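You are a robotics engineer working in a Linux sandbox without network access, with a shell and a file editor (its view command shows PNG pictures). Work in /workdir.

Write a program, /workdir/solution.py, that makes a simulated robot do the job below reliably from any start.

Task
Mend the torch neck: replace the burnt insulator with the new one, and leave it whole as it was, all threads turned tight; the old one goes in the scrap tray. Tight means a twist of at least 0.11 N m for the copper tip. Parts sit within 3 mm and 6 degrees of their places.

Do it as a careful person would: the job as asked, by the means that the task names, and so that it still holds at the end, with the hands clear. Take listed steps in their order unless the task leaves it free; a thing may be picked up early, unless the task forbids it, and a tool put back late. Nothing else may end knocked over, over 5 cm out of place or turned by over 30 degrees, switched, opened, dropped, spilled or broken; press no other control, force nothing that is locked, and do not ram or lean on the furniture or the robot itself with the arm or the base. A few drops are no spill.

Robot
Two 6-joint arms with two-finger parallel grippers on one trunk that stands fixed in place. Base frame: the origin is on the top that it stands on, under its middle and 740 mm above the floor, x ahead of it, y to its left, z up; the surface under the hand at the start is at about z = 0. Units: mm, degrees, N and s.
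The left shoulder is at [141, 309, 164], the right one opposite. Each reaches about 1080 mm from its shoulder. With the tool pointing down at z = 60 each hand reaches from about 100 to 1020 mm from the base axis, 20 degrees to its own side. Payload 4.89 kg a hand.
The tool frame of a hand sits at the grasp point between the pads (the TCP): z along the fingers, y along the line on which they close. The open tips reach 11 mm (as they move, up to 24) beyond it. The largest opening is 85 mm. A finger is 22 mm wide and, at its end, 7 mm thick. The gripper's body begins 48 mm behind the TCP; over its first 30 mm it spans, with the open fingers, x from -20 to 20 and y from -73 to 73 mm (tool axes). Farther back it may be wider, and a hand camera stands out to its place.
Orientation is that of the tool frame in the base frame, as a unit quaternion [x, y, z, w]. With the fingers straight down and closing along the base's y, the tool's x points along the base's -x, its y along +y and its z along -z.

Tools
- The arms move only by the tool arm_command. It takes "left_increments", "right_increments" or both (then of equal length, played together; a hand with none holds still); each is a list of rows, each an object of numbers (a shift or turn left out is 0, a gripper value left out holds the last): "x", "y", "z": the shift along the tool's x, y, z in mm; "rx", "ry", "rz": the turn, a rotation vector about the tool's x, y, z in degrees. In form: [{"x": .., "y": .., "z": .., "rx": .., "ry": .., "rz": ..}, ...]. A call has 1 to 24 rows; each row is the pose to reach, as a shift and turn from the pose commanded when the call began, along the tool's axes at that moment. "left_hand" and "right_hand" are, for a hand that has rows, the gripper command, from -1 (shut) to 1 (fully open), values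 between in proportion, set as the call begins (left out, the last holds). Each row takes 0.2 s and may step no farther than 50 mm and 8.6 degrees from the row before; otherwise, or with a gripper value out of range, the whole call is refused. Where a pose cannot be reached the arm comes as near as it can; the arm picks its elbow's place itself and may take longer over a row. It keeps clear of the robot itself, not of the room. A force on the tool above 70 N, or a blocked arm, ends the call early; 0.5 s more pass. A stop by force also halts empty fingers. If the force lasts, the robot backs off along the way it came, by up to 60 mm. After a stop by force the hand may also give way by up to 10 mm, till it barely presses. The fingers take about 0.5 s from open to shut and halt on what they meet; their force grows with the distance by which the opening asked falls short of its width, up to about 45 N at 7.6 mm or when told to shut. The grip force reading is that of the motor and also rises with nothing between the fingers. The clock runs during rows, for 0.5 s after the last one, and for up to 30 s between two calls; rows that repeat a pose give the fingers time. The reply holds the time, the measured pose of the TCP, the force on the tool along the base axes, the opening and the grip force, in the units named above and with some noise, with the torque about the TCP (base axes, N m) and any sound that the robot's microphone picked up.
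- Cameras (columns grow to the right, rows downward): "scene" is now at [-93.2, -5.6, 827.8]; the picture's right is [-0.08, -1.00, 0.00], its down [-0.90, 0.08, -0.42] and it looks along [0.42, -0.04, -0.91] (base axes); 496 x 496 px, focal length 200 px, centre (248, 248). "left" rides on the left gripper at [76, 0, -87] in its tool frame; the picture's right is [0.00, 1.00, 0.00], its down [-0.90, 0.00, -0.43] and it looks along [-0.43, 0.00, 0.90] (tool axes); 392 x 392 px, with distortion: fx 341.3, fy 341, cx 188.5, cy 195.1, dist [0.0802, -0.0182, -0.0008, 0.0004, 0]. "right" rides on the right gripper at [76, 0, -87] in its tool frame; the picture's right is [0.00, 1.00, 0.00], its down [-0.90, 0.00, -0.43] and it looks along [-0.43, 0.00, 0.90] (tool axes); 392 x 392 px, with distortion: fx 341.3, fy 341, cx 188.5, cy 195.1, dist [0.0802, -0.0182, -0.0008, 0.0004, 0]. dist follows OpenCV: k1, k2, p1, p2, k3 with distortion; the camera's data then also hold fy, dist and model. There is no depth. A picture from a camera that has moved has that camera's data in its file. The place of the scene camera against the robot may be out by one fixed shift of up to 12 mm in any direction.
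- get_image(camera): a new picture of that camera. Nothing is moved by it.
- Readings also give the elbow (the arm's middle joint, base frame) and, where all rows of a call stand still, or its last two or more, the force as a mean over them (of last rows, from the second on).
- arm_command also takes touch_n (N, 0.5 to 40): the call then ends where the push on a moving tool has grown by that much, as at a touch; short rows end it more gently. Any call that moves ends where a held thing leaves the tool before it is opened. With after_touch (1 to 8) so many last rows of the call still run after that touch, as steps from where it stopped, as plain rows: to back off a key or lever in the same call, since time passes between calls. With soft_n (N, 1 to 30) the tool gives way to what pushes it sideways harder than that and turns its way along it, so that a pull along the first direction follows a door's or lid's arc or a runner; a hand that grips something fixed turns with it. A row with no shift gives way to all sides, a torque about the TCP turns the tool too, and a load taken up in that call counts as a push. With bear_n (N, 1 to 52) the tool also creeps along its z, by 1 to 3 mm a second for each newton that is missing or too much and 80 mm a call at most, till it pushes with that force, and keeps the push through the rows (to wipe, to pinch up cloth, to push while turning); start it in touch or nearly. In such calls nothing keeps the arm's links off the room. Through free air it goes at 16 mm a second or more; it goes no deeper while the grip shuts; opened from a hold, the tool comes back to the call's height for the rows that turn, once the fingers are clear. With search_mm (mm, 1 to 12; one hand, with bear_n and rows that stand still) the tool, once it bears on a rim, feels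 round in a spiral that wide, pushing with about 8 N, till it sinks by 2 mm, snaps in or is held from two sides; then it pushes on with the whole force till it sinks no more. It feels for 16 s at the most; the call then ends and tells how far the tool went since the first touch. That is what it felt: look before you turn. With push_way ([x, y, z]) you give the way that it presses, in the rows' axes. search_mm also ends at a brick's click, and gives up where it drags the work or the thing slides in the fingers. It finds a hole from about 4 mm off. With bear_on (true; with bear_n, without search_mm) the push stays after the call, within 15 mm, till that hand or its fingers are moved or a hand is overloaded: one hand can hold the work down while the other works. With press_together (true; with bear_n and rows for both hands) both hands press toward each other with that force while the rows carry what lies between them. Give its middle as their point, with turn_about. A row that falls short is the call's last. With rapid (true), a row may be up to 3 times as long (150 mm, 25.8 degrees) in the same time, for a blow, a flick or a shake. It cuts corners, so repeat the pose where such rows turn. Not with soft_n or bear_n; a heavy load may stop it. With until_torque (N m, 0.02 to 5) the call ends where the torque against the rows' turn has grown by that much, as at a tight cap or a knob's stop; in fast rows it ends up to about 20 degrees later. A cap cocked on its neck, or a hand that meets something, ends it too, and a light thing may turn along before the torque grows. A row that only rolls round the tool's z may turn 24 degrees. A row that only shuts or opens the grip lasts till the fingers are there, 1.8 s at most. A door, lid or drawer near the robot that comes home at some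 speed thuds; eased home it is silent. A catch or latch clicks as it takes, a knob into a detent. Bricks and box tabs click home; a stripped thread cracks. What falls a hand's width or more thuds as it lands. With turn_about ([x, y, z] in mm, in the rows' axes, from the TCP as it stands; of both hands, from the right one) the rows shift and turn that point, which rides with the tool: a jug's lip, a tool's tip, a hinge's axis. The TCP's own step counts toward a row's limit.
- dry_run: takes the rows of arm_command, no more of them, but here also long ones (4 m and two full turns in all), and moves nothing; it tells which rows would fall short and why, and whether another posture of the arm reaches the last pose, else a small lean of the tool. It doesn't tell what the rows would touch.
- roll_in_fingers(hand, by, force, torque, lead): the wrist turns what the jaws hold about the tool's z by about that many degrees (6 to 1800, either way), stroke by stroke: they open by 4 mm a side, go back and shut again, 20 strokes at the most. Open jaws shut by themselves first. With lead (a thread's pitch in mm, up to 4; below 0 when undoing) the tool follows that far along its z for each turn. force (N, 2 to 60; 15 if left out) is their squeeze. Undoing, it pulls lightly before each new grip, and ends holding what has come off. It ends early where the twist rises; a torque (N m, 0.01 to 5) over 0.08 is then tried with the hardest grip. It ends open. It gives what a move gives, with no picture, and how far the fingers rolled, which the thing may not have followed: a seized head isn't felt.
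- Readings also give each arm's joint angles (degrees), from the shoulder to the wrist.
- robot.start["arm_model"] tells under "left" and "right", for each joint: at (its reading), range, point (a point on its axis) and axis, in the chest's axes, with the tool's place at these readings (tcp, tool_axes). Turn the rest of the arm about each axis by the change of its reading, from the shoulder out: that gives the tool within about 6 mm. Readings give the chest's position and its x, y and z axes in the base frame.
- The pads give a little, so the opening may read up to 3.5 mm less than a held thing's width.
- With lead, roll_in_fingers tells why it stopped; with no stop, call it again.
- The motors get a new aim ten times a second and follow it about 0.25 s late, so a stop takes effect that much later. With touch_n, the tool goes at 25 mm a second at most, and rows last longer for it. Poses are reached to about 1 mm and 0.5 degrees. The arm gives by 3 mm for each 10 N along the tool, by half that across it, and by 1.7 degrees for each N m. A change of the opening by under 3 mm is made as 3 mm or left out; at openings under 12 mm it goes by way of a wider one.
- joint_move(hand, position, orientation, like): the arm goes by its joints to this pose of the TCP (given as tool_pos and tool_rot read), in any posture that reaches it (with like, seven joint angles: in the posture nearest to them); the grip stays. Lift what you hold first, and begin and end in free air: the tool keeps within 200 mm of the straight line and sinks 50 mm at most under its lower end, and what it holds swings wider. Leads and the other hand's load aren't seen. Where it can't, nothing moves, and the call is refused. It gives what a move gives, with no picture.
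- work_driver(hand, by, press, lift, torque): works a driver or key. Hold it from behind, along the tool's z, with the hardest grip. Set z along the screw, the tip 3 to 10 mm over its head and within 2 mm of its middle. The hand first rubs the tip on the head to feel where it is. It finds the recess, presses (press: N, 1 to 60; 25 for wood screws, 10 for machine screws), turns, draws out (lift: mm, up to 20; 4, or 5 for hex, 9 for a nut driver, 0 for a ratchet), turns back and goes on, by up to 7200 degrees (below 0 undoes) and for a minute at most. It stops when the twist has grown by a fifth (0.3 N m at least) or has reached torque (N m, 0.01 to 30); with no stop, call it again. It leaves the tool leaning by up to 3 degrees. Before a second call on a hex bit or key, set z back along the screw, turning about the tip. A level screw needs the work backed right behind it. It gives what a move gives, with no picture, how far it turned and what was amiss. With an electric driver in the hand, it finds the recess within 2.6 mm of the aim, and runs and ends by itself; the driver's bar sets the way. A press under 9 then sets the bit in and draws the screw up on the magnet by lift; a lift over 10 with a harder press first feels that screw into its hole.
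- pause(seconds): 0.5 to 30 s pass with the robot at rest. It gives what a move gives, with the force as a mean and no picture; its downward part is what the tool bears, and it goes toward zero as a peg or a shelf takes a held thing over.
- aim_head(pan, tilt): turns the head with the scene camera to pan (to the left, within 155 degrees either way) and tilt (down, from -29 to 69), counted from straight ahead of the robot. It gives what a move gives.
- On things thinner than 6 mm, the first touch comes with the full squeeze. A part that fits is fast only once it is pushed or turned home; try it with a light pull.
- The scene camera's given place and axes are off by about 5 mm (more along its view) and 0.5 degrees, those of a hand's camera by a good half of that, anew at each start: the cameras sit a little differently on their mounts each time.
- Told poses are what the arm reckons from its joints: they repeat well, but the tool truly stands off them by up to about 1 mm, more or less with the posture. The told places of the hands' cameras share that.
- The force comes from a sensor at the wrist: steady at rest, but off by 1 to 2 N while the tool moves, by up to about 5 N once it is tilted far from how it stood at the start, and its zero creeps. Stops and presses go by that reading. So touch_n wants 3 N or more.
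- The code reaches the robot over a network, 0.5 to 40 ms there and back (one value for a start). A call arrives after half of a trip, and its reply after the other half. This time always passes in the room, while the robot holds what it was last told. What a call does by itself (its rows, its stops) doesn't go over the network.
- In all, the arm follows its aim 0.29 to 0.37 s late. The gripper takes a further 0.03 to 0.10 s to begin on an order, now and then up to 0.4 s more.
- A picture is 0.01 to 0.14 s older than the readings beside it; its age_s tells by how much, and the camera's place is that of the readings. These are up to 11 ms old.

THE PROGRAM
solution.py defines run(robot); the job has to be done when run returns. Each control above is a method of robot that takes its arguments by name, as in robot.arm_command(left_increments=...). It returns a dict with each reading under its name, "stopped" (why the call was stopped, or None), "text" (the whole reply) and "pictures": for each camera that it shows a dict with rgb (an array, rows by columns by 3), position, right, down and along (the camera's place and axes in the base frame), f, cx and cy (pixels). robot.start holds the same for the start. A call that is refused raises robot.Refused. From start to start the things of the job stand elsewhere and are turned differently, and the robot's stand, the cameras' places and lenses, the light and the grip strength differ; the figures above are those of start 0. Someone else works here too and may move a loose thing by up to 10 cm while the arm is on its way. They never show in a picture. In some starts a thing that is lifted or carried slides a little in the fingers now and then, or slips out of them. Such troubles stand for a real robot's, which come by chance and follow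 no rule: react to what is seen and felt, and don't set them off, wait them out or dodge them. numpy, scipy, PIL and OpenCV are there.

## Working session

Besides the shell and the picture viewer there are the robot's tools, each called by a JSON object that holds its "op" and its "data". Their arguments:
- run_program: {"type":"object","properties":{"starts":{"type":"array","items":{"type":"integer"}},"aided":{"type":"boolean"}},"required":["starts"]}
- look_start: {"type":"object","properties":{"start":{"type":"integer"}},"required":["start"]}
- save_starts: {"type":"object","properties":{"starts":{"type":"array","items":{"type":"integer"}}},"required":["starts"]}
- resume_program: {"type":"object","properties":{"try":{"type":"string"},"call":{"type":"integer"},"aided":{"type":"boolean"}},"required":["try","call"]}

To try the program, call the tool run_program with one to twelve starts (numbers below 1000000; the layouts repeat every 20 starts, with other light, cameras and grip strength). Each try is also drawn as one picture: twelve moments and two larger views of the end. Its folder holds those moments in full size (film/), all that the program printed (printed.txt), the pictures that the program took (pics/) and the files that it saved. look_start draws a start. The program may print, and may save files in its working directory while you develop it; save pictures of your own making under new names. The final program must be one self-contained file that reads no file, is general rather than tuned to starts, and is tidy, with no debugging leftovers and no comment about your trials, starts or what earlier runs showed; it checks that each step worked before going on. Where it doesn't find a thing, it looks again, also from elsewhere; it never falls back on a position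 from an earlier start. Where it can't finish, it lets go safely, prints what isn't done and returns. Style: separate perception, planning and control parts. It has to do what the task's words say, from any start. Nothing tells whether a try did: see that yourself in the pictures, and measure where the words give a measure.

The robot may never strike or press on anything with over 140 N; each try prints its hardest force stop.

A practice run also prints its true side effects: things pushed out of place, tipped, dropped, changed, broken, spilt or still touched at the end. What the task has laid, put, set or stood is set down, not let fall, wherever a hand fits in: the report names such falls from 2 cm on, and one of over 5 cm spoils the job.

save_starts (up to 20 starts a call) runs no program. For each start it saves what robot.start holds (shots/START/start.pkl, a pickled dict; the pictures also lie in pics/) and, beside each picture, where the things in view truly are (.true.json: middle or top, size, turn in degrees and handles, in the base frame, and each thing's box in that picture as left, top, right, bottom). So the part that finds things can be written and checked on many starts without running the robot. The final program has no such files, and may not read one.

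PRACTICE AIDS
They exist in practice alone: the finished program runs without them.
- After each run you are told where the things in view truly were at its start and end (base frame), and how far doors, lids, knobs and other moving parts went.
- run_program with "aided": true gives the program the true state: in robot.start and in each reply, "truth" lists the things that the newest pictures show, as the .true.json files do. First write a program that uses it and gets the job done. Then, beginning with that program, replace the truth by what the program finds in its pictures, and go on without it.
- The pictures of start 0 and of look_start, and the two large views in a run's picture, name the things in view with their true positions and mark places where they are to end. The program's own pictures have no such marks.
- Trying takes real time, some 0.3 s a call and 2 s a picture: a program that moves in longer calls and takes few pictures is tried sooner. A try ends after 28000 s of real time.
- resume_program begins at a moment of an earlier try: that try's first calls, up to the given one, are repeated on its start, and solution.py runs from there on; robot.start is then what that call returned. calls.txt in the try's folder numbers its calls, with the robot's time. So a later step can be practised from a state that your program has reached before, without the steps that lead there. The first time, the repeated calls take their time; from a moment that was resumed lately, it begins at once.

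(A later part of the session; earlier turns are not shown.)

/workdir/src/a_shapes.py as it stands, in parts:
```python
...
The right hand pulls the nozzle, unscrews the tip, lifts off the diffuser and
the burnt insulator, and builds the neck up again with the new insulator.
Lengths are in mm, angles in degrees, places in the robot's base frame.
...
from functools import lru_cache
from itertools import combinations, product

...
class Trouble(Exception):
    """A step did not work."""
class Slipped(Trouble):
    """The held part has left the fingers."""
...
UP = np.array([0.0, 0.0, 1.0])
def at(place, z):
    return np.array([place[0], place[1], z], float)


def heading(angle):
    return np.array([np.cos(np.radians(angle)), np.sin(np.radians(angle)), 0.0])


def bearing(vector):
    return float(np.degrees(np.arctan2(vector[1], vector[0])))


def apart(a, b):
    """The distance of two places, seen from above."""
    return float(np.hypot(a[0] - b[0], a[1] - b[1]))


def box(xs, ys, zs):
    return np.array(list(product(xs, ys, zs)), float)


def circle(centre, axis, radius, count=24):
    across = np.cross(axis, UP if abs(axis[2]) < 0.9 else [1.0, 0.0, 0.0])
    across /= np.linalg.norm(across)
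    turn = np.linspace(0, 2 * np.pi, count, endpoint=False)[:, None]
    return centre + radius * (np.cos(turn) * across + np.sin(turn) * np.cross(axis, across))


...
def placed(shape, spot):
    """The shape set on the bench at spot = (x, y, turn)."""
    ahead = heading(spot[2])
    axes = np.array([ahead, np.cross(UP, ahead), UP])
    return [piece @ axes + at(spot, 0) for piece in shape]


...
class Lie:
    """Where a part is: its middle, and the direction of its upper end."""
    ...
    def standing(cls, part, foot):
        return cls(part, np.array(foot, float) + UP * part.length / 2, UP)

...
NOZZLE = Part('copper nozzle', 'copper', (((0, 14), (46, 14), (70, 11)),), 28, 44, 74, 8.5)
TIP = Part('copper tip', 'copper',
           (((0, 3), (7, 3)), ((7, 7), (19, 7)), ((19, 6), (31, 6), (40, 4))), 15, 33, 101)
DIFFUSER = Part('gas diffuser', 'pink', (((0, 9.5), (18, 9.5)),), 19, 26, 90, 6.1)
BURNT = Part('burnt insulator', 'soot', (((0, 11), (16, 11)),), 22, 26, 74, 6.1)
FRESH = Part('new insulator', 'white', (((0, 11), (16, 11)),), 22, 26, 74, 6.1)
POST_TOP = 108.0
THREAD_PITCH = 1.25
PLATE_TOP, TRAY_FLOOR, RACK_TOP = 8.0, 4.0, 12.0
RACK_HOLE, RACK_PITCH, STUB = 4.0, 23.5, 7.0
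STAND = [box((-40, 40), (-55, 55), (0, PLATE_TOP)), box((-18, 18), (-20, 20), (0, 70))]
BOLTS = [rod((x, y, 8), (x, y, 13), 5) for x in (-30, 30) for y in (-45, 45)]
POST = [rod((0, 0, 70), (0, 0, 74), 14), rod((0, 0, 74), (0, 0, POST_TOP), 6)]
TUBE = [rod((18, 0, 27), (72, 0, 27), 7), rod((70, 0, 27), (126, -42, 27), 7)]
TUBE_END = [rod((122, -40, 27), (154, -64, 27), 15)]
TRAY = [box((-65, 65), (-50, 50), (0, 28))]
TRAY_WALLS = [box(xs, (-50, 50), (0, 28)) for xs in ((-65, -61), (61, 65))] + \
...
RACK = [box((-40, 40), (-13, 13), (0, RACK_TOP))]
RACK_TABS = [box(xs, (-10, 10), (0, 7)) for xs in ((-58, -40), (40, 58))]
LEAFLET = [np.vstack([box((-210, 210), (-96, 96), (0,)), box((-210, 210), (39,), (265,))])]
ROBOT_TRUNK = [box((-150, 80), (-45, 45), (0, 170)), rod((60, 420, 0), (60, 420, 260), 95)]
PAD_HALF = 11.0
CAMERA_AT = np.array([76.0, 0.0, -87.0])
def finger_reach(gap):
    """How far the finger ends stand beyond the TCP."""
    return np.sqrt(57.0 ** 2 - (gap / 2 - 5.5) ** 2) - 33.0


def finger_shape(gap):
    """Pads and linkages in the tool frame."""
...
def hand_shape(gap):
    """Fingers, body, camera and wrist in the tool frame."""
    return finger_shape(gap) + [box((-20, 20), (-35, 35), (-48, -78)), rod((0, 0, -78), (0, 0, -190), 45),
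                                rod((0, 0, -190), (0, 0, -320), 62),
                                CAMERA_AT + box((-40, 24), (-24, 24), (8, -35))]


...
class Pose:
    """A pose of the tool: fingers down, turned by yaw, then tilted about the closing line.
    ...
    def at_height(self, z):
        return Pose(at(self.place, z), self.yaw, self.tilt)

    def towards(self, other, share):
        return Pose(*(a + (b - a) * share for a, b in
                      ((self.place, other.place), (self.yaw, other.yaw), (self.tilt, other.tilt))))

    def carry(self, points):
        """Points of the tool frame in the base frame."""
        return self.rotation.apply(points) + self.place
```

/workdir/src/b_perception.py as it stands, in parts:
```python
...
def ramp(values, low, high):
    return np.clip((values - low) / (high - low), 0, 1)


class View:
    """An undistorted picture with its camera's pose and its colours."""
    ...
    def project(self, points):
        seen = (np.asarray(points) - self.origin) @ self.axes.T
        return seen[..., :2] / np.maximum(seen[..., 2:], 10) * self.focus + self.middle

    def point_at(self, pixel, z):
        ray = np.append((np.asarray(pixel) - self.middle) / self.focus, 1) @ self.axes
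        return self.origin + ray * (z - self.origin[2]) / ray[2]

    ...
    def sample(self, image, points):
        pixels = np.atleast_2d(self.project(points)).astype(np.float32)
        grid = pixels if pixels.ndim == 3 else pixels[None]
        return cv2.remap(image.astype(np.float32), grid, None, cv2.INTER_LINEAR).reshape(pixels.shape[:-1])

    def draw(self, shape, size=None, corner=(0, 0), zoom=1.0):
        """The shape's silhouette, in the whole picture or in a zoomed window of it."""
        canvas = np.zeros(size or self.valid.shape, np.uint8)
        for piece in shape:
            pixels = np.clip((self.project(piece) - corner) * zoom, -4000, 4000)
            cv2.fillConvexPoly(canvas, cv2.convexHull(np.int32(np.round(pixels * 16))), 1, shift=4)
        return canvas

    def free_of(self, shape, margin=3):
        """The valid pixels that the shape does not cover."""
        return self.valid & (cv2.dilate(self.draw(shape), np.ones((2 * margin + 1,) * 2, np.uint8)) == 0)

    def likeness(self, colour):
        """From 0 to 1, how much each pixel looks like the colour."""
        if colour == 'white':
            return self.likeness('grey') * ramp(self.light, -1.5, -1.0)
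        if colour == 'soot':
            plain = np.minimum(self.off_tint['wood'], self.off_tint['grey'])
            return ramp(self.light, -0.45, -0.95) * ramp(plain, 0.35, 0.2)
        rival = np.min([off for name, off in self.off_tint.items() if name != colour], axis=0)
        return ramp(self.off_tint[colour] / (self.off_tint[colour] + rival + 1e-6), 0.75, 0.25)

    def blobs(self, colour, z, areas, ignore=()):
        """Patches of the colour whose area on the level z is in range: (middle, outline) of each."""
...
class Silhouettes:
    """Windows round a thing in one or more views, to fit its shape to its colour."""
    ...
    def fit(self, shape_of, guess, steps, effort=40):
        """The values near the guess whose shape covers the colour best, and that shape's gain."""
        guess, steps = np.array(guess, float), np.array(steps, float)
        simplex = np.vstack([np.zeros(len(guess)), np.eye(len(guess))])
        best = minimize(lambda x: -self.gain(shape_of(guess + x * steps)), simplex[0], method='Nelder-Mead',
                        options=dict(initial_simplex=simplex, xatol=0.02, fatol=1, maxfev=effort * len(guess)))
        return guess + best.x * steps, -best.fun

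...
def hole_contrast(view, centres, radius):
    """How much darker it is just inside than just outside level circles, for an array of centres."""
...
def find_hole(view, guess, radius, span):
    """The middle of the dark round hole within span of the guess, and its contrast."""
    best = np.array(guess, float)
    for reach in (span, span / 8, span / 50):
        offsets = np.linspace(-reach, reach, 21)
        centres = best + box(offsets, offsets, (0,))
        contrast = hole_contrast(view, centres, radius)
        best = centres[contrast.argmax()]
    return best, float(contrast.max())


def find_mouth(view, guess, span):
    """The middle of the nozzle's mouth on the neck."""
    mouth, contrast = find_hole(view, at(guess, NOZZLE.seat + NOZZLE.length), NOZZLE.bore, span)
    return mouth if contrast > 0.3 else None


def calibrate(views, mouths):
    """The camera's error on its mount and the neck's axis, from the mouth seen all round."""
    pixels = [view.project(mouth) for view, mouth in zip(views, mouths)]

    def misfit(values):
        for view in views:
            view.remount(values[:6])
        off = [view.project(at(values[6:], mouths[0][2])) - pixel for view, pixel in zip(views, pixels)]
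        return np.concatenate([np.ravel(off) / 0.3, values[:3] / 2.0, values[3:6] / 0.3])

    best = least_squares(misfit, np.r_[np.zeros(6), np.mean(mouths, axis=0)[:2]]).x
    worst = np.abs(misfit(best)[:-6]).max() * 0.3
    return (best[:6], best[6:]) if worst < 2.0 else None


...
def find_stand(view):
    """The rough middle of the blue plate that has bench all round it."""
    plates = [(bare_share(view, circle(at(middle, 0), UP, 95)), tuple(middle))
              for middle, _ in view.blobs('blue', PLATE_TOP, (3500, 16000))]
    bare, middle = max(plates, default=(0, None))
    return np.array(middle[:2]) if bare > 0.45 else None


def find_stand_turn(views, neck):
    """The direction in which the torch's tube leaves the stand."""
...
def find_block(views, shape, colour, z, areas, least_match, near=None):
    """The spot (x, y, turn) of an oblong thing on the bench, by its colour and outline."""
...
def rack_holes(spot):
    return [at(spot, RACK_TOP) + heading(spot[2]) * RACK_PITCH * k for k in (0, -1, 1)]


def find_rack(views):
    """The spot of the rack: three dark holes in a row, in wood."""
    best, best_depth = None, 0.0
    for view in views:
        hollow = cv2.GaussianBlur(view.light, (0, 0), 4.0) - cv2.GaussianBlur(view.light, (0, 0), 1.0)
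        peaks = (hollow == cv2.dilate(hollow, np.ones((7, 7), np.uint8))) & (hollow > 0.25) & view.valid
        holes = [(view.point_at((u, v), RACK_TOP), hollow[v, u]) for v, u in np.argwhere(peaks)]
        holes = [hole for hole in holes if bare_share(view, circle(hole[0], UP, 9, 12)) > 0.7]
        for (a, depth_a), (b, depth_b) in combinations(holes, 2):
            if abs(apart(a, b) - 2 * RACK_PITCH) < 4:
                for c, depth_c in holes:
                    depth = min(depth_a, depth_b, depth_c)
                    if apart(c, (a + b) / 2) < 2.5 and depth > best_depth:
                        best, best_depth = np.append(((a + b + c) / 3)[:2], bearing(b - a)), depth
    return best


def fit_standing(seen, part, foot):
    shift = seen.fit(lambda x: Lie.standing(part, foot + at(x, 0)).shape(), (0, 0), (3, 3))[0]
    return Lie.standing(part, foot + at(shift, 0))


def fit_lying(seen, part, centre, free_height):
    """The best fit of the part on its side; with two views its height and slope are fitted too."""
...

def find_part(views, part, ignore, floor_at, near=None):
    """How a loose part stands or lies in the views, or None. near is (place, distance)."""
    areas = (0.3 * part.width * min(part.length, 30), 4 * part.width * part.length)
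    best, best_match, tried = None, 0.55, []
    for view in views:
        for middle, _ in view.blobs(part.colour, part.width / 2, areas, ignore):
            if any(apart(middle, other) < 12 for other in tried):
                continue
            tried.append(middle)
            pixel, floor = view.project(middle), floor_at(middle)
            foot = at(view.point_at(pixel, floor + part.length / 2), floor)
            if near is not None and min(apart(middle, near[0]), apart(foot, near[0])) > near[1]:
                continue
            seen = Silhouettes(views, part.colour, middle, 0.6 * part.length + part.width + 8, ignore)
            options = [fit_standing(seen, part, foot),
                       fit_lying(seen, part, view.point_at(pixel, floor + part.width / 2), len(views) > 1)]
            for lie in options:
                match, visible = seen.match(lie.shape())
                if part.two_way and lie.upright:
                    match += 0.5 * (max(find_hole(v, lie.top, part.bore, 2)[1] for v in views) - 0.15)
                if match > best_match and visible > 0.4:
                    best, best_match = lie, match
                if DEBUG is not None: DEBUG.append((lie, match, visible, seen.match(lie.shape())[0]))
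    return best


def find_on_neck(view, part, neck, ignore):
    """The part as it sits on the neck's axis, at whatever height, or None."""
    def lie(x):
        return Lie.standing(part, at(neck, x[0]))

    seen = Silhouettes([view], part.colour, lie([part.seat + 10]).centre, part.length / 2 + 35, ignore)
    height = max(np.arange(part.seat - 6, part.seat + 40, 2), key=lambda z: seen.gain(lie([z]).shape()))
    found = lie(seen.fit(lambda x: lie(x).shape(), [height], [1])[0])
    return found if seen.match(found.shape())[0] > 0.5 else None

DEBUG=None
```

View /workdir/my/a.png

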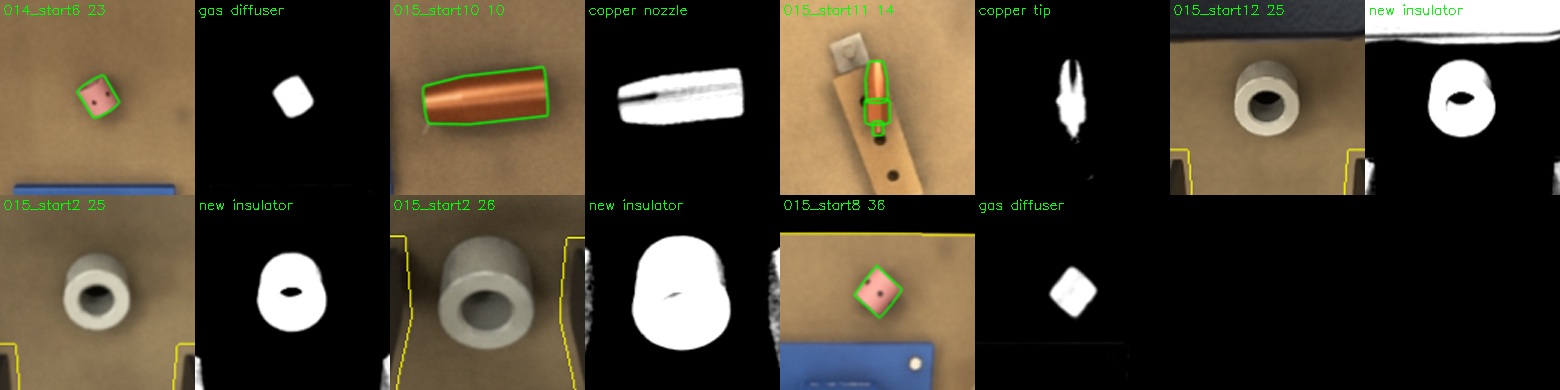

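```bash
cd /workdir; python3 -c "
import pickle,numpy as np
np.set_printoptions(precision=2,suppress=True)
s=pickle.load(open('shots/2/start.pkl','rb'))
m=s['arm_model']['right']
for k,v in m.items():
    if isinstance(v,list) and isinstance(v[0],dict):
        for j in v: print(j)
    else: print(k,v)
print(s['right_tool_pos'],s['right_joint angles'],s['chest position'], [k for k in s])
for i in range(20):
    s=pickle.load(open(f'shots/{i}/start.pkl','rb')); print(i,s['right_tool_pos'],s['right_tool_rot'],s['left_tool_pos'],s['right_joint angles'],s['head pan, tilt'])
"
```

```text
at [22.91, 1.12, 0.0, 78.68, 79.87, 90.04, 22.88]
range [[-170.0, 170.0], [-95.0, 112.0], [0.0, 0.0], [2.0, 164.0], [-66.0, 273.0], [-170.0, 170.0], [-175.0, 175.0]]
point [[60.0, -420.0, 0.0], [6.3, -292.9, 0.0], [6.3, -292.9, 0.0], [64.9, -410.3, 425.0], [420.3, -260.1, 494.4], [370.9, -143.2, 494.4], [463.1, -104.2, 394.5]]
axis [[0.0, 0.0, 1.0], [-0.3893, 0.9211, 0.0], [0.0, 0.0, 0.0], [-0.3893, 0.9211, 0.0], [0.3893, -0.9211, 0.0], [-0.9211, -0.3893, -0.0012], [0.0013, -0.0002, -1.0]]
slides [False, False, False, False, False, False, False]
tcp [463.3, -104.3, 252.4]
tool_axes [[-1.0, -0.0006, -0.0013], [-0.0006, 1.0, -0.0002], [0.0013, -0.0002, -1.0]]
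[463.3, -104.1, 416.3] [22.9, 1.1, 0.0, 78.7, 79.9, 90.0, 22.9] [-0.2, 0.0, 164.1] ['stopped', 'text', 'time', 'left_tool_pos', 'left_tool_rot', 'left_force', 'left_wrist_torque', 'left_finger_gap', 'left_gripper_force', 'left_joint angles', 'left_elbow', 'right_tool_pos', 'right_tool_rot', 'right_force', 'right_wrist_torque', 'right_finger_gap', 'right_gripper_force', 'right_joint angles', 'right_elbow', 'chest position', 'chest axes', 'head pan, tilt', 'pictures', 'arm_model']
0 [466.9, 84.7, 326.1] [0.0, 1.0, 0.0, 0.0] [450.7, 539.6, 375.3] [39.2, 19.6, 0.0, 69.9, 89.5, 90.0, 39.2] [-4.8, 65.1]
1 [512.1, -229.1, 420.3] [0.0, 1.0, 0.0, 0.0] [506.7, 240.6, 369.4] [7.1, -1.7, 0.0, 80.9, 79.1, 90.0, 7.1] [-23.4, 67.6]
2 [463.3, -104.1, 416.3] [-0.001, 1.0, 0.0, 0.001] [506.8, 441.9, 405.2] [22.9, 1.1, 0.0, 78.7, 79.9, 90.0, 22.9] [4.4, 59.5]
3 [470.1, -66.7, 414.5] [0.0, 1.0, 0.0, 0.0] [592.4, 501.9, 327.3] [26.4, 5.2, 0.0, 74.6, 79.8, 90.0, 26.4] [15.6, 68.8]
4 [573.2, -223.1, 369.5] [0.0, 1.0, 0.0, 0.0] [531.1, 181.7, 363.9] [6.9, 5.7, 0.0, 80.7, 86.4, 90.0, 6.8] [-27.4, 58.9]
5 [468.0, -77.3, 354.4] [0.0, 1.0, -0.001, -0.001] [593.2, 538.0, 362.1] [25.5, 3.2, 0.0, 85.6, 88.7, 90.1, 25.5] [-2.1, 63.1]
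6 [550.2, -111.7, 346.7] [0.0, 1.0, 0.0, 0.0] [477.7, 294.3, 398.6] [18.8, 9.7, 0.0, 79.5, 89.1, 90.0, 18.8] [3.7, 68.1]
7 [446.4, -161.2, 421.7] [0.0, 1.0, 0.0, 0.0] [494.8, 265.0, 424.2] [17.1, -5.2, 0.0, 84.0, 78.7, 90.0, 17.1] [-14.7, 66.2]
8 [548.6, -117.8, 323.7] [0.0, 1.0, 0.001, 0.0] [562.9, 280.9, 401.0] [18.2, 9.0, 0.0, 83.6, 92.7, 89.9, 18.2] [3.8, 57.9]
9 [381.8, -72.2, 414.1] [0.0, 1.0, 0.0, 0.0] [479.2, 404.3, 358.3] [30.8, -4.3, 0.0, 84.2, 80.0, 90.0, 30.8] [9.1, 62.7]
10 [501.2, -252.9, 367.4] [0.0, 1.0, 0.0, 0.0] [548.0, 291.4, 360.7] [4.2, -5.3, 0.0, 92.0, 86.7, 90.0, 4.2] [2.5, 68.8]
11 [560.3, -27.6, 326.0] [-0.001, 1.0, 0.0, 0.0] [444.2, 343.0, 424.9] [25.9, 17.7, 0.0, 72.4, 90.1, 90.0, 25.9] [-2.2, 69.3]
12 [516.3, -219.4, 332.6] [0.0, 1.0, 0.0, 0.001] [515.8, 220.9, 391.1] [8.1, -1.6, 0.0, 93.7, 92.2, 90.0, 8.1] [1.0, 68.8]
13 [382.0, -70.7, 412.4] [0.0, 1.0, 0.0, 0.0] [499.1, 504.5, 351.0] [30.9, -4.1, 0.0, 84.4, 80.2, 90.0, 30.9] [-2.6, 63.8]
14 [472.0, -47.9, 404.0] [0.0, 1.0, -0.001, 0.0] [567.2, 380.6, 362.8] [28.1, 6.9, 0.0, 74.3, 81.2, 90.1, 28.1] [-4.2, 60.7]
15 [525.0, -198.2, 399.9] [0.0, 1.0, 0.0, -0.001] [532.6, 178.3, 383.5] [10.4, 1.3, 0.0, 81.0, 82.2, 90.0, 10.5] [2.9, 66.4]
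16 [555.2, -81.1, 334.5] [0.0, 1.0, -0.001, 0.0] [487.6, 277.9, 383.5] [21.5, 12.7, 0.0, 77.6, 90.3, 90.1, 21.5] [18.1, 57.8]
17 [473.7, 35.3, 388.3] [0.0, 1.0, 0.0, 0.0] [371.7, 548.4, 397.2] [35.2, 15.3, 0.0, 66.4, 81.7, 90.0, 35.2] [6.4, 64.6]
18 [558.1, -57.0, 330.5] [0.0, 1.0, 0.0, 0.0] [612.1, 446.4, 352.5] [23.5, 14.9, 0.0, 75.4, 90.3, 90.0, 23.5] [-15.7, 59.8]
19 [529.4, -186.4, 349.4] [0.0, 1.0, 0.0, 0.0] [477.3, 295.0, 384.8] [11.6, 2.0, 0.0, 87.6, 89.6, 90.0, 11.6] [-7.9, 60.0]
```

```bash
cd /workdir; python3 - <<'E'
s=open('src/b_perception.py').read()
s=s.replace('''        for piece in shape:
            pixels = np.clip((self.project(piece) - corner) * zoom, -4000, 4000)
            cv2.fillConvexPoly(canvas, cv2.convexHull(np.int32(np.round(pixels * 16))), 1, shift=4)
        return canvas
''','''        for piece in map(self.in_front, shape):
            if len(piece):
                pixels = (self.project(piece) - corner) * zoom
                cv2.fillConvexPoly(canvas, cv2.convexHull(np.int32(np.round(pixels * 16))), 1, shift=4)
        return canvas

    def in_front(self, piece):
        """The portion of a convex piece that is ahead of the lens."""
        depth = (piece - self.origin) @ self.axes[2] - 30
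        if depth.min() > 0:
            return piece
        ahead, behind = piece[depth > 0], piece[depth <= 0]
        share = depth[depth > 0, None] / (depth[depth > 0, None] - depth[depth <= 0])
        cuts = ahead[:, None] + share[..., None] * (behind - ahead[:, None])
        return np.vstack([ahead, cuts.reshape(-1, 3)])
''')
s=s.replace('''        return ramp(self.off_tint[colour] / (self.off_tint[colour] + rival + 1e-6), 0.75, 0.25)
''','''        like = ramp(self.off_tint[colour] / (self.off_tint[colour] + rival + 1e-6), 0.75, 0.25)
        if colour == 'copper':
            glint = cv2.morphologyEx(like, cv2.MORPH_CLOSE, cv2.getStructuringElement(cv2.MORPH_ELLIPSE, (13, 13)))
            like = np.maximum(like, glint * ramp(self.light, -0.1, 0.15))
        return like
''')
s=s.replace('''    for reach in (span, span / 8, span / 50):
        offsets = np.linspace(-reach, reach, 21)
''','''    for reach, step in ((span, 0.6), (0.8, 0.05)):
        offsets = np.arange(-reach, reach + step / 2, step)
''')
s=s.replace('''def calibrate(''','''def mouth_height(view, neck):
    """The z of the nozzle's mouth on the neck's axis, or None."""
    centres = np.array([at(neck, z) for z in NOZZLE.seat + NOZZLE.length + np.arange(-6, 20, 0.25)])
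    contrast = hole_contrast(view, centres, NOZZLE.bore)
    return centres[contrast.argmax(), 2] if contrast.max() > 0.2 else None


def calibrate(''')
s=s.replace('''def fit_standing(''','''def refine_rack(view, spot):
    """The rack's spot, set right by the holes that a close view shows."""
    shifts = []
    for hole in rack_holes(spot):
        found, contrast = find_hole(view, hole, RACK_HOLE, 8)
        if contrast > 0.3:
            shifts.append(at(found - hole, 0))
    return spot + np.median(shifts, axis=0) if shifts else None


def fit_standing(''')
a=s.index('def find_part('); b=s.index('def find_on_neck')
s=s[:a]+'''def find_part(views, part, ignore, floor_at, near=None):
    """How a loose part stands or lies in the views, or None. near is (place, distance)."""
    areas = (0.3 * part.width * min(part.length, 30), 4 * part.width * part.length)
    best, best_match, tried = None, 0.62, []
    for view in views:
        for middle, _ in view.blobs(part.colour, part.width / 2, areas, ignore):
            pixel = view.project(middle)
            stands = view.point_at(pixel, part.length / 2)
            floor = floor_at(stands, part is TIP)
            foot = at(view.point_at(pixel, floor + part.length / 2), floor)
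            lies = view.point_at(pixel, floor_at(middle) + part.width / 2)
            if any(apart(lies, other) < 8 for other in tried):
                continue
            if near is not None and min(apart(lies, near[0]), apart(foot, near[0])) > near[1]:
                continue
            tried.append(lies)
            seen = Silhouettes(views, part.colour, lies, 0.6 * part.length + part.width + 8, ignore)
            for lie in fit_standing(seen, part, foot), fit_lying(seen, part, lies, len(views) > 1):
                match, visible = seen.match(lie.shape())
                if part.two_way and lie.upright and match > 0.55:
                    match += 0.5 * (max(find_hole(v, lie.top, part.bore, 2)[1] for v in views) - 0.15)
                if match > best_match and visible > 0.4:
                    best, best_match = lie, match
    return best


def find_again(view, lie, ignore):
    """The part where the view shows it now, if that is about where and how it was; else None."""
    def shifted(x):
        return Lie(lie.part, lie.centre + at(x, 0), lie.axis)

    seen = Silhouettes([view], lie.part.colour, lie.centre, 0.6 * lie.part.length + lie.part.width + 8, ignore)
    found = shifted(seen.fit(lambda x: shifted(x).shape(), (0, 0), (1.5, 1.5))[0])
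    return found if seen.match(found.shape())[0] > 0.6 else None


'''+s[b:]
s=s.replace("\nDEBUG=None\n","")
open('src/b_perception.py','w').write(s)
E
cat > src/c_planning.py <<'E'

# =============================================================================
# Planning
# =============================================================================

YAWS = range(-105, 181, 15)
LEANS = ((55, -35), (-35, 55))      # tilts for taking a lying part and for standing it up
SURVEY_HEIGHT = 380.0


class Bench:
    """What is known of the work place."""

    def __init__(self):
        self.neck = self.stand = self.tray = self.rack = self.leaflet = None
        self.lies = {}
        self.survey = []

    def on_neck(self, lie):
        return apart(lie.centre, self.neck) < 4 and lie.foot[2] > 65

    def seated(self, part):
        return Lie.standing(part, at(self.neck, part.seat))

    def floor_at(self, place, stub_down=False):
        """The height of what a part rests on there."""
        for spot, shape, z in ((self.stand, STAND, PLATE_TOP), (self.tray, TRAY, TRAY_FLOOR),
                               (self.rack, RACK, RACK_TOP - STUB * stub_down)):
            if spot is not None and Room(placed(shape, spot)).distances(at(place, 4)[None]).min() < 0:
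                return z
        return 0.0

    def things(self, *pairs):
        return [piece for shape, spot in pairs if spot is not None for piece in placed(shape, spot)]

    def other_parts(self, part):
        return [piece for other, lie in self.lies.items() if other is not part for piece in lie.shape()]

    def lookalikes(self, part):
        """What must not be taken for the part."""
        shape = self.things((LEAFLET, self.leaflet)) + [
            piece for other, lie in self.lies.items()
            if other is not part and other.colour == part.colour for piece in lie.shape()]
        if part.colour in ('white', 'soot'):
            shape += self.things((BOLTS + TUBE + TUBE_END, self.stand), (RACK_TABS, self.rack)) + ROBOT_TRUNK
        return shape

    def room(self, without=None):
        """All that the hand must keep clear of, but for one part."""
        return Room(self.things((STAND + BOLTS + POST + TUBE + TUBE_END, self.stand), (TRAY_WALLS, self.tray),
                                (RACK + RACK_TABS, self.rack), (LEAFLET, self.leaflet))
                    + self.other_parts(without) + ROBOT_TRUNK)

    def free_places(self, part, near):
        """Places on bare bench with room round them, the nearest first."""
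        grid = box(np.arange(150, 520, 15), np.arange(-260, 330, 15), (6,))
        grid = grid[self.room(part).distances(grid, 60).min(axis=0) > 50]
        bare = np.zeros(len(grid), bool)
        for view in self.survey:
            wood = (view.likeness('wood') > 0.5) & view.valid
            bare |= view.sample(wood, grid[:, None] + circle(-6 * UP, UP, 25, 12)).min(axis=1) > 0.9
        return sorted((at(place, 0) for place in grid[bare] if not self.in_tray(place, -40)),
                      key=lambda place: apart(place, near))

    def in_tray(self, place, margin):
        offset = at(place, 0) - at(self.tray, 0)
        along, across = offset @ heading(self.tray[2]), offset @ heading(self.tray[2] + 90)
        return abs(along) < 65 - margin and abs(across) < 50 - margin


class Room:
    """Convex obstacles."""

    def __init__(self, shape):
        self.pieces = [(piece.min(axis=0), piece.max(axis=0), np.unique(ConvexHull(piece).equations.round(6), axis=0))
                       for piece in shape]

    def distances(self, points, most=20.0):
        """From each obstacle (rows) to each point (columns); never too large."""
        result = np.full((len(self.pieces), len(points)), float(most))
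        for row, (low, high, faces) in zip(result, self.pieces):
            near = ((points > low - most) & (points < high + most)).all(axis=1)
            row[near] = np.minimum(most, (points[near] @ faces[:, :3].T + faces[:, 3]).max(axis=1))
        return result


def skin(shape, spacing=9.0):
    """Points along the edges of a shape."""
    points = []
    for piece in shape:
        edges = {edge for face in ConvexHull(piece).simplices for edge in combinations(sorted(face), 2)}
        for a, b in edges:
            points.append(np.linspace(piece[a], piece[b], int(np.linalg.norm(piece[a] - piece[b]) / spacing) + 2))
    return np.unique(np.vstack(points).round(1), axis=0)


@lru_cache(maxsize=None)
def hand_skin(gap):
    fingers = finger_shape(gap)
    return np.vstack([skin(fingers), skin(hand_shape(gap)[len(fingers):], 30.0)])


def wrist_skin(pose):
    """Points on the right arm's two links before the hand."""
    wrist = pose.carry([0, 0, -242.0])
    out = at(wrist - [60, -420, 0], 0)
    side = heading(bearing(out) + 90 - np.degrees(np.arcsin(min(1, 127 / np.linalg.norm(out)))))
    back = np.cross(side, pose.rotation.apply(UP))
    joint = wrist + 100 * back / np.linalg.norm(back)
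    ball = np.vstack([circle(np.zeros(3), axis, 60, 8) for axis in np.eye(3)])
    return np.vstack([ball + joint + side * offset for offset in (20, -60, -140)])


@dataclass
class Grasp:
    pose: Pose
    width: float
    gap: float


def grasps_from_above(lie):
    part = lie.part
    if lie.upright:
        ways = [(lie.foot + UP * part.hold, yaw, part.width) for yaw in YAWS]
    else:
        ways = [(lie.centre + UP * (finger_reach(width) - 5), bearing(lie.axis) + 90 * quarter, width)
                for quarter in range(-4, 5) for width in [part.length if quarter % 2 else part.width]]
    return [Grasp(Pose(place, yaw), width, min(85, width + spare))
            for place, yaw, width in ways if -130 < yaw < 215 for spare in (20, 9)]


def leaning_grasps(lie):
    """Grasps of a lying part, so slanted that a quarter turn of the hand stands the part on its foot."""
    part, grasps = lie.part, []
    for axis in (lie.axis, -lie.axis)[:1 + part.two_way]:
        axis = heading(bearing(axis))
        for (tilt, _), turns in product(LEANS, (-360, 0, 360)):
            slant = np.radians(abs(tilt))
            along = max(2.5, part.length - 50) + PAD_HALF * np.cos(slant) - part.length / 2
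            up = max(2.5, part.width / 2 - 9) + PAD_HALF * np.sin(slant) - part.width / 2
            pose = Pose(lie.centre + axis * along + UP * up, bearing(axis * np.sign(tilt)) + turns, tilt)
            if -150 < pose.yaw < 235:
                place = pose.carry([0, 0, -finger_reach(part.width)])
                grasps.append(Grasp(Pose(place, pose.yaw, tilt), part.width, part.width + 20))
    return grasps


def pose_holding(load, point, target, yaw, tilt=0.0):
    """The pose that brings a point of the tool frame to the target."""
    return Pose(target - Pose(np.zeros(3), yaw, tilt).carry(point), yaw, tilt)


class Planner:
    """Chooses poses and ways that keep the hand and its load clear of things."""

    def __init__(self, bench, hand):
        self.bench, self.hand = bench, hand

    def clearances(self, room, pose, gap, extra=np.zeros((0, 3))):
        """The hand's distance from each obstacle, then its body's height over the bench."""
        local = hand_skin(round(gap))
        points = np.vstack([pose.carry(np.vstack([extra, local])), wrist_skin(pose)])
        body = points[len(extra):][np.append(local[:, 2] < -40, np.ones(len(points) - len(extra) - len(local), bool))]
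        return np.append(room.distances(points).min(axis=1), body[:, 2].min()), points[:, 2].min()

    def route(self, goal, gap):
        """Waypoints up, across and down to the goal, or None."""
        start, load = self.hand.pose, self.hand.load
        room = self.bench.room()
        extra = skin(load.shape()) if load else np.zeros((0, 3))
        count = int(max(apart(start.place, goal.place) / 15, abs(goal.yaw - start.yaw) / 15,
                        abs(goal.tilt - start.tilt) / 10)) + 2
        for z in np.arange(max(start.place[2], goal.place[2]), 460, 15):
            ends = start.at_height(z), goal.at_height(z)
            across = (self.clearances(room, ends[0].towards(ends[1], share), max(gap, self.hand.gap), extra)
                      for share in np.linspace(0, 1, count))
            if all(min(gaps.min(), lowest) > 11.5 for gaps, lowest in across):
                return [*ends, goal] if self.hand.can_reach([*ends, goal]) else None
        return None

    def choose(self, grasps, part, least=-1.5, seen=None):
        """The reachable grasp with the most room round it and the least turning, or None.

        With seen, the camera should also have a free line of sight to that point.
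        """
        room, now, rated = self.bench.room(part), self.hand.pose, []
        for grasp in grasps:
            gaps = np.min([self.clearances(room, grasp.pose.shifted(UP * rise), grasp.gap)[0]
                           for rise in (0, 30)], axis=0)
            if gaps.min() > least:
                cost = (np.maximum(0, 15 - gaps) ** 2).sum() + 0.2 * abs(grasp.pose.yaw - now.yaw)
                cost += 6 * max(0, 20 - grasp.gap + grasp.width)
                if seen is not None:
                    sight = np.linspace(seen, grasp.pose.carry(CAMERA_AT), 30)[3:]
                    cost += 30 * max(0, 12 - room.distances(sight).min())
                rated.append((cost, len(rated), grasp))
        for _, _, grasp in sorted(rated)[:12]:
            high = max(now.place[2], grasp.pose.place[2], 150)
            if self.hand.can_reach([now.at_height(high), grasp.pose.at_height(high), grasp.pose]):
                return grasp
        return None

    def placing(self, foot, tilt=0.0, least=-1.5, yaws=YAWS):
        """The pose that holds the upright load with its foot there, or None."""
        load = self.hand.load
        ways = [Grasp(pose_holding(load, load.foot, foot, yaw, tilt), load.part.width, load.part.width + 20)
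                for yaw in yaws]
        best = self.choose(ways, load.part, least)
        return best and best.pose

    def standing_place(self, near, tilt=0.0):
        """The pose that stands the load on a free place of the bench."""
        for place in self.bench.free_places(self.hand.load.part, near)[:200:4]:
            pose = self.placing(place, tilt, 10, YAWS[1::2])
            if pose:
                return pose
        raise Trouble('there is no free place on the bench')

    def laying_place(self, near):
        """The pose that lays the load down where a leaning hand can take it."""
        load = self.hand.load
        for place in self.bench.free_places(load.part, near)[:400:8]:
            for yaw in sorted(YAWS[1::2], key=lambda yaw: abs(yaw - self.hand.pose.yaw)):
                pose = pose_holding(load, load.centre, place + UP * load.part.width / 2, yaw)
                there = Lie(load.part, pose.carry(load.centre), pose.rotation.apply(load.axis))
                if self.choose(leaning_grasps(there), load.part, 14) and \
                        self.choose([Grasp(pose, self.hand.gap, min(85, self.hand.gap + 20))], load.part, 10):
                    return pose
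        raise Trouble('there is no room to stand the %s up' % load.part.name)

    def lookouts(self, near=None):
        """Poses from which to search: round the given place first, then over the whole bench."""
        poses = [] if near is None else [Pose(at(near, 250), yaw) for yaw in (0, 180)]
        over = [(0, -170, 0), (0, 130, 0), (170, -60, 0), (170, -260, 0), (0, 0, 180), (60, 160, 90),
                (60, -160, -90), (200, 150, 0), (40, -60, 90), (40, 60, -90)]
        for x, y, yaw in over:
            poses.append(Pose(np.array([max(190, self.bench.neck[0] + x), self.bench.neck[1] + y, SURVEY_HEIGHT]), yaw))
        return poses

E
cat > src/d_control.py <<'E'

# =============================================================================
# Control
# =============================================================================

class Hand:
    """One arm, moved by absolute poses. load is the held part, in the tool frame."""

    def __init__(self, robot, side):
        self.robot, self.side = robot, side
        self.reading = robot.start
        self.load, self.load_width = None, 0.0
        self.mount_error = np.zeros(6)
        self.take_measured_pose()

    def read(self, name):
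        return np.array(self.reading['%s_%s' % (self.side, name)], float)

    @property
    def place(self):
        return self.read('tool_pos')

    @property
    def rotation(self):
        return Rotation.from_quat(self.read('tool_rot'))

    @property
    def gap(self):
        return float(self.read('finger_gap'))

    @property
    def unwound_yaw(self):
        """The yaw at which the last joint is in the middle of its range."""
        return float(self.read('joint angles')[0])

    def take_measured_pose(self):
        """After a stop, the next rows count from where the tool is."""
        _, closing, ahead = self.rotation.as_matrix().T
        about = self.unwound_yaw - self.read('joint angles')[-1]
        yaw = about + (bearing(closing) - 90 - about + 180) % 360 - 180
        tilt = np.degrees(np.arctan2(-ahead @ heading(yaw), -ahead[2]))
        self.pose = Pose(self.place, yaw, tilt if abs(tilt) > 2 else 0.0)
        self.commanded = self.rotation

    def rows(self, poses):
        back = self.commanded.inv()
        return [dict(zip(('x', 'y', 'z', 'rx', 'ry', 'rz'), map(float, np.append(
            back.apply(pose.place - self.pose.place), (back * pose.rotation).as_rotvec(degrees=True)))))
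            for pose in poses]

    def steps(self, waypoints, shift, turn, roll):
        poses, last = [], self.pose
        for pose in waypoints:
            way = np.linalg.norm(pose.place - last.place)
            swing = np.hypot(pose.yaw - last.yaw, pose.tilt - last.tilt)
            only_rolls = way < 3 and pose.tilt == last.tilt == 0
            count = int(np.ceil(max(way / shift, swing / (roll if only_rolls else turn)) - 1e-6))
            poses += [last.towards(pose, (k + 1) / count) for k in range(count)]
            last = pose
        return poses or [last]

    def can_reach(self, waypoints):
        rows = self.rows(self.steps(waypoints, 400, 60, 60))
        return self.robot.dry_run(**{self.side + '_increments': rows})['text'].startswith('every row is in reach')

    def play(self, poses, gap=None, **options):
        """One call of the arm. Returns why it stopped early, if it did."""
        if gap is not None:
            options[self.side + '_hand'] = float(np.clip(gap / 42.5 - 1, -1, 1))
        self.reading = self.robot.arm_command(**{self.side + '_increments': self.rows(poses)}, **options)
        stopped = self.reading['stopped']
        short = not stopped and np.linalg.norm(self.place - poses[-1].place) > 10
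        if stopped or short or 'bear_n' in options:
            self.take_measured_pose()
        else:
            self.pose, self.commanded = poses[-1], poses[-1].rotation
        if self.load and ('left the tool' in (stopped or '') or self.gap < self.load_width - 6):
            raise Slipped('the %s slipped out of the fingers' % self.load.part.name)
        if not options.keys() & {'touch_n', 'until_torque', 'bear_n'} and (stopped or short):
            raise Trouble('the %s arm was held up: %s' % (self.side, stopped or 'it fell short'))
        return stopped

    def move(self, *waypoints, gap=None, settle=0, shift=45.0, roll=22.0, **options):
        """Through the waypoints; a new gap is set before the tool moves."""
        poses = self.steps(waypoints, shift, 8.0, roll)
        if gap is not None or abs(poses[0].yaw - self.pose.yaw) > 8:
            poses.insert(0, self.pose)
        poses += poses[-1:] * settle
        for first in range(0, len(poses), 24):
            stopped = self.play(poses[first:first + 24], None if first else gap, **options)
            if stopped:
                return stopped
        return None

    def centre_on(self, place):
        """Take out the sideways lag that the arm has left."""
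        for _ in range(2):
            if apart(place, self.place) > 0.35:
                self.move(self.pose.shifted(at(place - self.place, 0)), settle=1)

    def feel_down(self, z, force=4):
        """Lower the tool to z; whether it touched something on the way."""
        return bool(self.move(self.pose.at_height(z), shift=5.0, settle=1, touch_n=force))

    def feel_for_hole(self):
        self.play([self.pose] * 2, bear_n=6, search_mm=4)

    def holds_fast(self, rise, force):
        """Whether the gripped part resists a light pull; the tool is left raised."""
        self.move(self.pose, settle=2)
        before = self.read('force')[2]
        self.move(self.pose.shifted(UP * rise), settle=3)
        return before - self.read('force')[2] > force

    def set_gap(self, gap):
        self.play([self.pose], gap)

    def grip(self, lie, width):
        """Shut the fingers on the part; whether it is between them."""
        self.set_gap(0)
        if not width - 3.5 < self.gap < width + 2:
            return False
        back = self.rotation.inv()
        centre, axis = back.apply(lie.centre - self.place), back.apply(lie.axis)
        axis = axis * [1, 0, 1] if abs(axis[1]) < 0.7 else axis * [0, 1, 0]
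        self.load, self.load_width = Lie(lie.part, centre * [1, 0, 1], axis / np.linalg.norm(axis)), width
        return True

    def load_lie(self):
        """Where the held part is in the room."""
        return Lie(self.load.part, self.rotation.apply(self.load.centre) + self.place, self.rotation.apply(self.load.axis))

    def let_go(self, spare=20):
        self.load = None
        self.set_gap(min(85, self.load_width + spare))

    def look(self):
        """A view from the hand's camera, without what the fingers and their load hide."""
        view = View(self.robot.get_image(camera=self.side)['pictures'][self.side], self.mount_error)
        hidden = finger_shape(self.gap) + (self.load.shape() if self.load else [])
        view.valid = view.free_of([self.rotation.apply(piece) + self.place for piece in hidden])
        return view


def stow_left_arm(robot):
    """Swing the idle arm up and out to its own side, clear of the work and of the head's view."""
    hand, base = Hand(robot, 'left'), np.array([60.0, 420.0, 0.0])
    start = hand.pose
    out = at(start.place - base, 0)
    hand.move(*(Pose(base + heading(np.interp(share, (0, 1), (bearing(out), 100)))
                     * np.interp(share, (0, 0.3), (np.linalg.norm(out), 460))
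                     + UP * np.interp(share, (0, 0.2), (start.place[2], 540)), 60 * share)
                for share in np.linspace(0.2, 1, 5)), shift=49.0)

E
cat > src/e_job.py <<'E'

# =============================================================================
# The job
# =============================================================================

TIGHT = 0.11
STROKE = 300.0
STROKE_LEAD = THREAD_PITCH * STROKE / 360


class Mender:
    def __init__(self, robot):
        self.robot = robot
        self.hand = Hand(robot, 'right')
        self.bench = Bench()
        self.plan = Planner(self.bench, self.hand)

    def steps(self):
        return [('finding the things', self.look_round),
                ('taking off the nozzle', lambda: self.bring(NOZZLE, self.park)),
                ('unscrewing the tip', lambda: self.bring(TIP, self.put_in_rack)),
                ('taking off the diffuser', lambda: self.bring(DIFFUSER, self.park)),
                ('scrapping the burnt insulator', lambda: self.bring(BURNT, self.put_in_tray)),
                ('fitting the new insulator', lambda: self.bring(FRESH, self.slide_on)),
                ('fitting the diffuser', lambda: self.bring(DIFFUSER, self.slide_on)),
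                ('screwing the tip in tight', lambda: self.bring(TIP, self.screw_in)),
                ('pushing the nozzle on', lambda: self.bring(NOZZLE, self.push_on)),
                ('checking the scrap tray', self.check_tray)]

    def travel(self, goal, gap=None):
        route = self.plan.route(goal, self.hand.gap if gap is None else gap)
        if route is None:
            raise Trouble('there is no free way for the hand')
        self.hand.move(*route, gap=gap if gap is not None and abs(gap - self.hand.gap) > 2 else None, settle=2)

    def views_from(self, poses):
        for pose in poses:
            if self.plan.route(pose, 85):
                self.travel(pose, 85)
                yield self.hand.look()

    # ---- finding things

    def look_round(self):
        stow_left_arm(self.robot)
        self.hand.move(self.hand.pose.at_height(420), gap=85)
        self.measure_neck(self.spot_stand())
        bench = self.bench
        bench.lies = {part: bench.seated(part) for part in (BURNT, DIFFUSER, TIP, NOZZLE)}
        self.hand.move(self.hand.pose.at_height(SURVEY_HEIGHT))
        for view in self.views_from(self.plan.lookouts()):
            bench.survey.append(view)
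            if len(bench.survey) >= 3 and not self.read_survey():
                return
        raise Trouble('not found: ' + ', '.join(self.read_survey()))

    def spot_stand(self):
        """The stand's rough place, from the head or else from the raised hand."""
        for pan in (0, 20, -20):
            self.robot.aim_head(pan=pan, tilt=69)
            place = find_stand(View(self.robot.get_image(camera='scene')['pictures']['scene']))
            if place is not None:
                return place
        for y in (0, 200, -200):
            self.hand.move(Pose(np.array([260.0, y, 420])), settle=2)
            place = find_stand(self.hand.look())
            if place is not None:
                return place
        raise Trouble('the stand with the neck was not found')

    def measure_neck(self, rough):
        """Look at the nozzle's mouth from all round: that gives the neck's axis and the camera's true pose."""
        hand = self.hand
        hand.move(Pose(at(rough, 420)))
        for yaws in ((0, 90, -90, 0), (45, 135, -45, 0)):
            views, mouths = [], []
            for z, yaw in zip((290, 190, 190, 190), yaws):
                hand.move(Pose(at(rough, z), hand.pose.yaw), Pose(at(rough, z), yaw), settle=3)
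                view = hand.look()
                mouth = find_mouth(view, rough, 8 if mouths else 30)
                if mouth is not None:
                    views.append(view)
                    mouths.append(mouth)
                    rough = mouths[0]
            result = calibrate(views, mouths) if len(views) == 4 else None
            if result:
                hand.mount_error, self.bench.neck = result
                self.bench.stand = np.append(self.bench.neck, find_stand_turn(views, self.bench.neck))
                return
        raise Trouble('the nozzle was not found on the neck')

    def read_survey(self):
        """Fill in the bench from the survey; returns what is still missing."""
        bench, views = self.bench, self.bench.survey
        bench.leaflet = find_block(views, LEAFLET, 'white', 60, (8000, 400000), 0.5, (bench.neck, 550))
        bench.tray = find_block(views, TRAY, 'red', 14, (2000, 25000), 0.7)
        bench.rack = find_rack(views)
        for view in views:
            lie = find_part([view], FRESH, bench.lookalikes(FRESH), bench.floor_at)
            if lie and lie.upright:
                bench.lies[FRESH] = lie
                break
        found = (('the scrap tray', bench.tray), ('the rack', bench.rack), ('the new insulator', bench.lies.get(FRESH)))
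        return [name for name, thing in found if thing is None]

    def find_tray(self):
        """Look for the tray from above, where it last stood and then elsewhere."""
        bench = self.bench
        for pose in [Pose(at(bench.tray, 230) + heading(self.hand.pose.yaw) * 10, self.hand.pose.yaw)] \
                + self.plan.lookouts(bench.tray):
            if self.plan.route(pose, self.hand.gap):
                self.travel(pose)
                view = self.hand.look()
                spot = find_block([view], TRAY, 'red', 14, (2000, 25000), 0.7)
                if spot is not None:
                    bench.tray = spot
                    return view
        raise Trouble('the scrap tray was not found')

    def search(self, part, near):
        """Yields places where the part seems to be, looking from ever more poses."""
        bench = self.bench
        for view in self.views_from(self.plan.lookouts(near)):
            ignore = bench.lookalikes(part)
            lie = find_on_neck(view, part, bench.neck, ignore) or find_part([view], part, ignore, bench.floor_at)
            if lie:
                yield lie

    def look_closely(self, guess):
        """The part as seen from just above the guess, or None."""
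        bench, hand, part = self.bench, self.hand, guess.part
        if guess.upright:
            grasp = self.plan.choose(grasps_from_above(guess), part, seen=guess.centre)
            poses = [Pose(guess.top + UP * 46, grasp.pose.yaw if grasp else hand.pose.yaw)]
            gap = grasp.gap if grasp else 85
        else:
            poses, gap = [], 85
            for _ in range(2):
                ways = [Grasp(Pose(guess.centre + UP * rise, yaw), 65, 85) for yaw in YAWS for rise in (85, 150)
                        if all(100 < abs(yaw - pose.yaw) < 260 for pose in poses)]
                best = self.plan.choose(ways, part, 11.5, guess.centre)
                poses += [best.pose] if best else []
        views = []
        for pose in poses:
            if self.plan.route(pose, gap):
                self.travel(pose, gap)
                views.append(hand.look())
        if not views:
            return None
        if bench.on_neck(guess):
            return find_on_neck(views[0], part, bench.neck, bench.lookalikes(part))
        return find_part(views, part, bench.lookalikes(part), bench.floor_at, (guess.centre, 130))

    def sight(self, part):
        """Find a part for certain: where it was left, or wherever it has got to."""
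        last = self.bench.lies.pop(part, None)
        near = last.centre if last else self.hand.place
        for guess in chain([last] if last else [], self.search(part, near)):
            for _ in range(3):
                found = self.look_closely(guess)
                if found is None:
                    break
                if apart(found.centre, guess.centre) < 10 and found.upright == guess.upright:
                    self.bench.lies[part] = found
                    return found
                guess = found
        raise Trouble('the %s was not found' % part.name)

    # ---- taking parts

    def bring(self, part, deliver):
        """Take the part and deliver it; what slips out or does not stay is taken again."""
        for _ in range(5):
            try:
                self.fetch(part)
                if deliver(part):
                    return
            except Slipped as slip:
                print(slip)
                self.hand.load = None
                self.bench.lies.pop(part, None)
                self.hand.reading = self.robot.pause(seconds=1)
        raise Trouble('the %s did not get to its place' % part.name)

    def fetch(self, part):
        """Ends with the part in the hand: upright, unless it is scrap."""
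        bench = self.bench
        for attempt in range(10):
            lie = bench.lies.get(part)
            if attempt or lie is None or not bench.on_neck(lie):
                lie = self.sight(part)
            if bench.on_neck(lie):
                if self.unscrew(lie) if part is TIP else self.lift_off(lie):
                    return
            elif lie.upright or part is BURNT:
                if self.take(lie, self.plan.choose(grasps_from_above(lie), part, seen=lie.centre)):
                    return
            else:
                self.stand_up(lie)
        raise Trouble('the %s could not be picked up' % part.name)

    def take(self, lie, grasp):
        """Lower the open hand round a part and grip it, if it is still there; whether it is held."""
        bench, hand, part = self.bench, self.hand, lie.part
        if grasp is None:
            raise Trouble('the hand has no room at the ' + part.name)
        above = grasp.pose.shifted(UP * (max(np.vstack(lie.shape())[:, 2]) + 38 - grasp.pose.place[2]))
        self.travel(above, grasp.gap)
        touched = hand.feel_down(grasp.pose.place[2], 5)
        if touched:
            hand.move(hand.pose.shifted(UP))
        if hand.place[2] < grasp.pose.place[2] + 4:
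            hand.centre_on(grasp.pose.place)
            now = lie if bench.on_neck(lie) else find_again(hand.look(), lie, bench.lookalikes(part))
            if now and apart(now.centre, lie.centre) < 3.5:
                if hand.grip(lie, grasp.width):
                    del bench.lies[part]
                    return True
                hand.set_gap(grasp.gap)
        hand.move(above)
        return False

    def lift_off(self, lie):
        """Draw the nozzle or a ring straight up off the neck."""
        if not self.take(lie, self.plan.choose(grasps_from_above(lie), lie.part)):
            return False
        top = max([POST_TOP] + [other.top[2] for other in self.bench.lies.values() if self.bench.on_neck(other)])
        self.hand.move(self.hand.pose.shifted(UP * 24), shift=6.0)
        self.hand.move(self.hand.pose.at_height(top + 14 + lie.part.hold))
        return True

    def unscrew(self, lie):
        hand = self.hand
        self.travel(Pose(lie.top + UP * 38, hand.pose.yaw))
        first = hand.unwound_yaw - STROKE / 2
        if not self.take(lie, Grasp(Pose(lie.foot + UP * TIP.hold, first), TIP.width, TIP.width + 10)):
            return False
        for _ in range(12):
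            hand.move(Pose(hand.pose.place + UP * STROKE_LEAD, first + STROKE))
            level = hand.pose
            if not hand.holds_fast(2.5, 3):
                hand.move(hand.pose.at_height(POST_TOP + 16 + TIP.hold))
                return True
            hand.move(level)
            self.wind_back(first)
        raise Trouble('the tip does not come off its thread')

    def wind_back(self, yaw, z=None):
        """Let go of the tip on its thread, turn the hand back and grip again."""
        hand = self.hand
        load, hand.load = hand.load, None
        hand.move(Pose(hand.pose.place if z is None else at(hand.pose.place, z), yaw), gap=TIP.width + 9)
        hand.load = load
        hand.set_gap(0)

    def stand_up(self, lie):
        """Stand a lying part on its foot, or first lay it where the hand has room for that."""
        part, hand = lie.part, self.hand
        level = abs(lie.axis[2]) < 0.1 and lie.centre[2] < part.width / 2 + 3
        flat = Lie(part, at(lie.centre, part.width / 2), heading(bearing(lie.axis)))
        grasp = self.plan.choose(leaning_grasps(flat), part, 5) if level else None
        if grasp:
            if self.take(flat, grasp):
                tilt = dict(LEANS)[grasp.pose.tilt]
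                if Pose(np.zeros(3), 0, tilt).carry(hand.load.axis)[2] < 0:
                    hand.load.axis = -hand.load.axis
                self.set_down(self.plan.standing_place(lie.centre, tilt))
        elif self.take(lie, self.plan.choose(grasps_from_above(lie), part, seen=lie.centre)):
            self.set_down(self.plan.laying_place(lie.centre))

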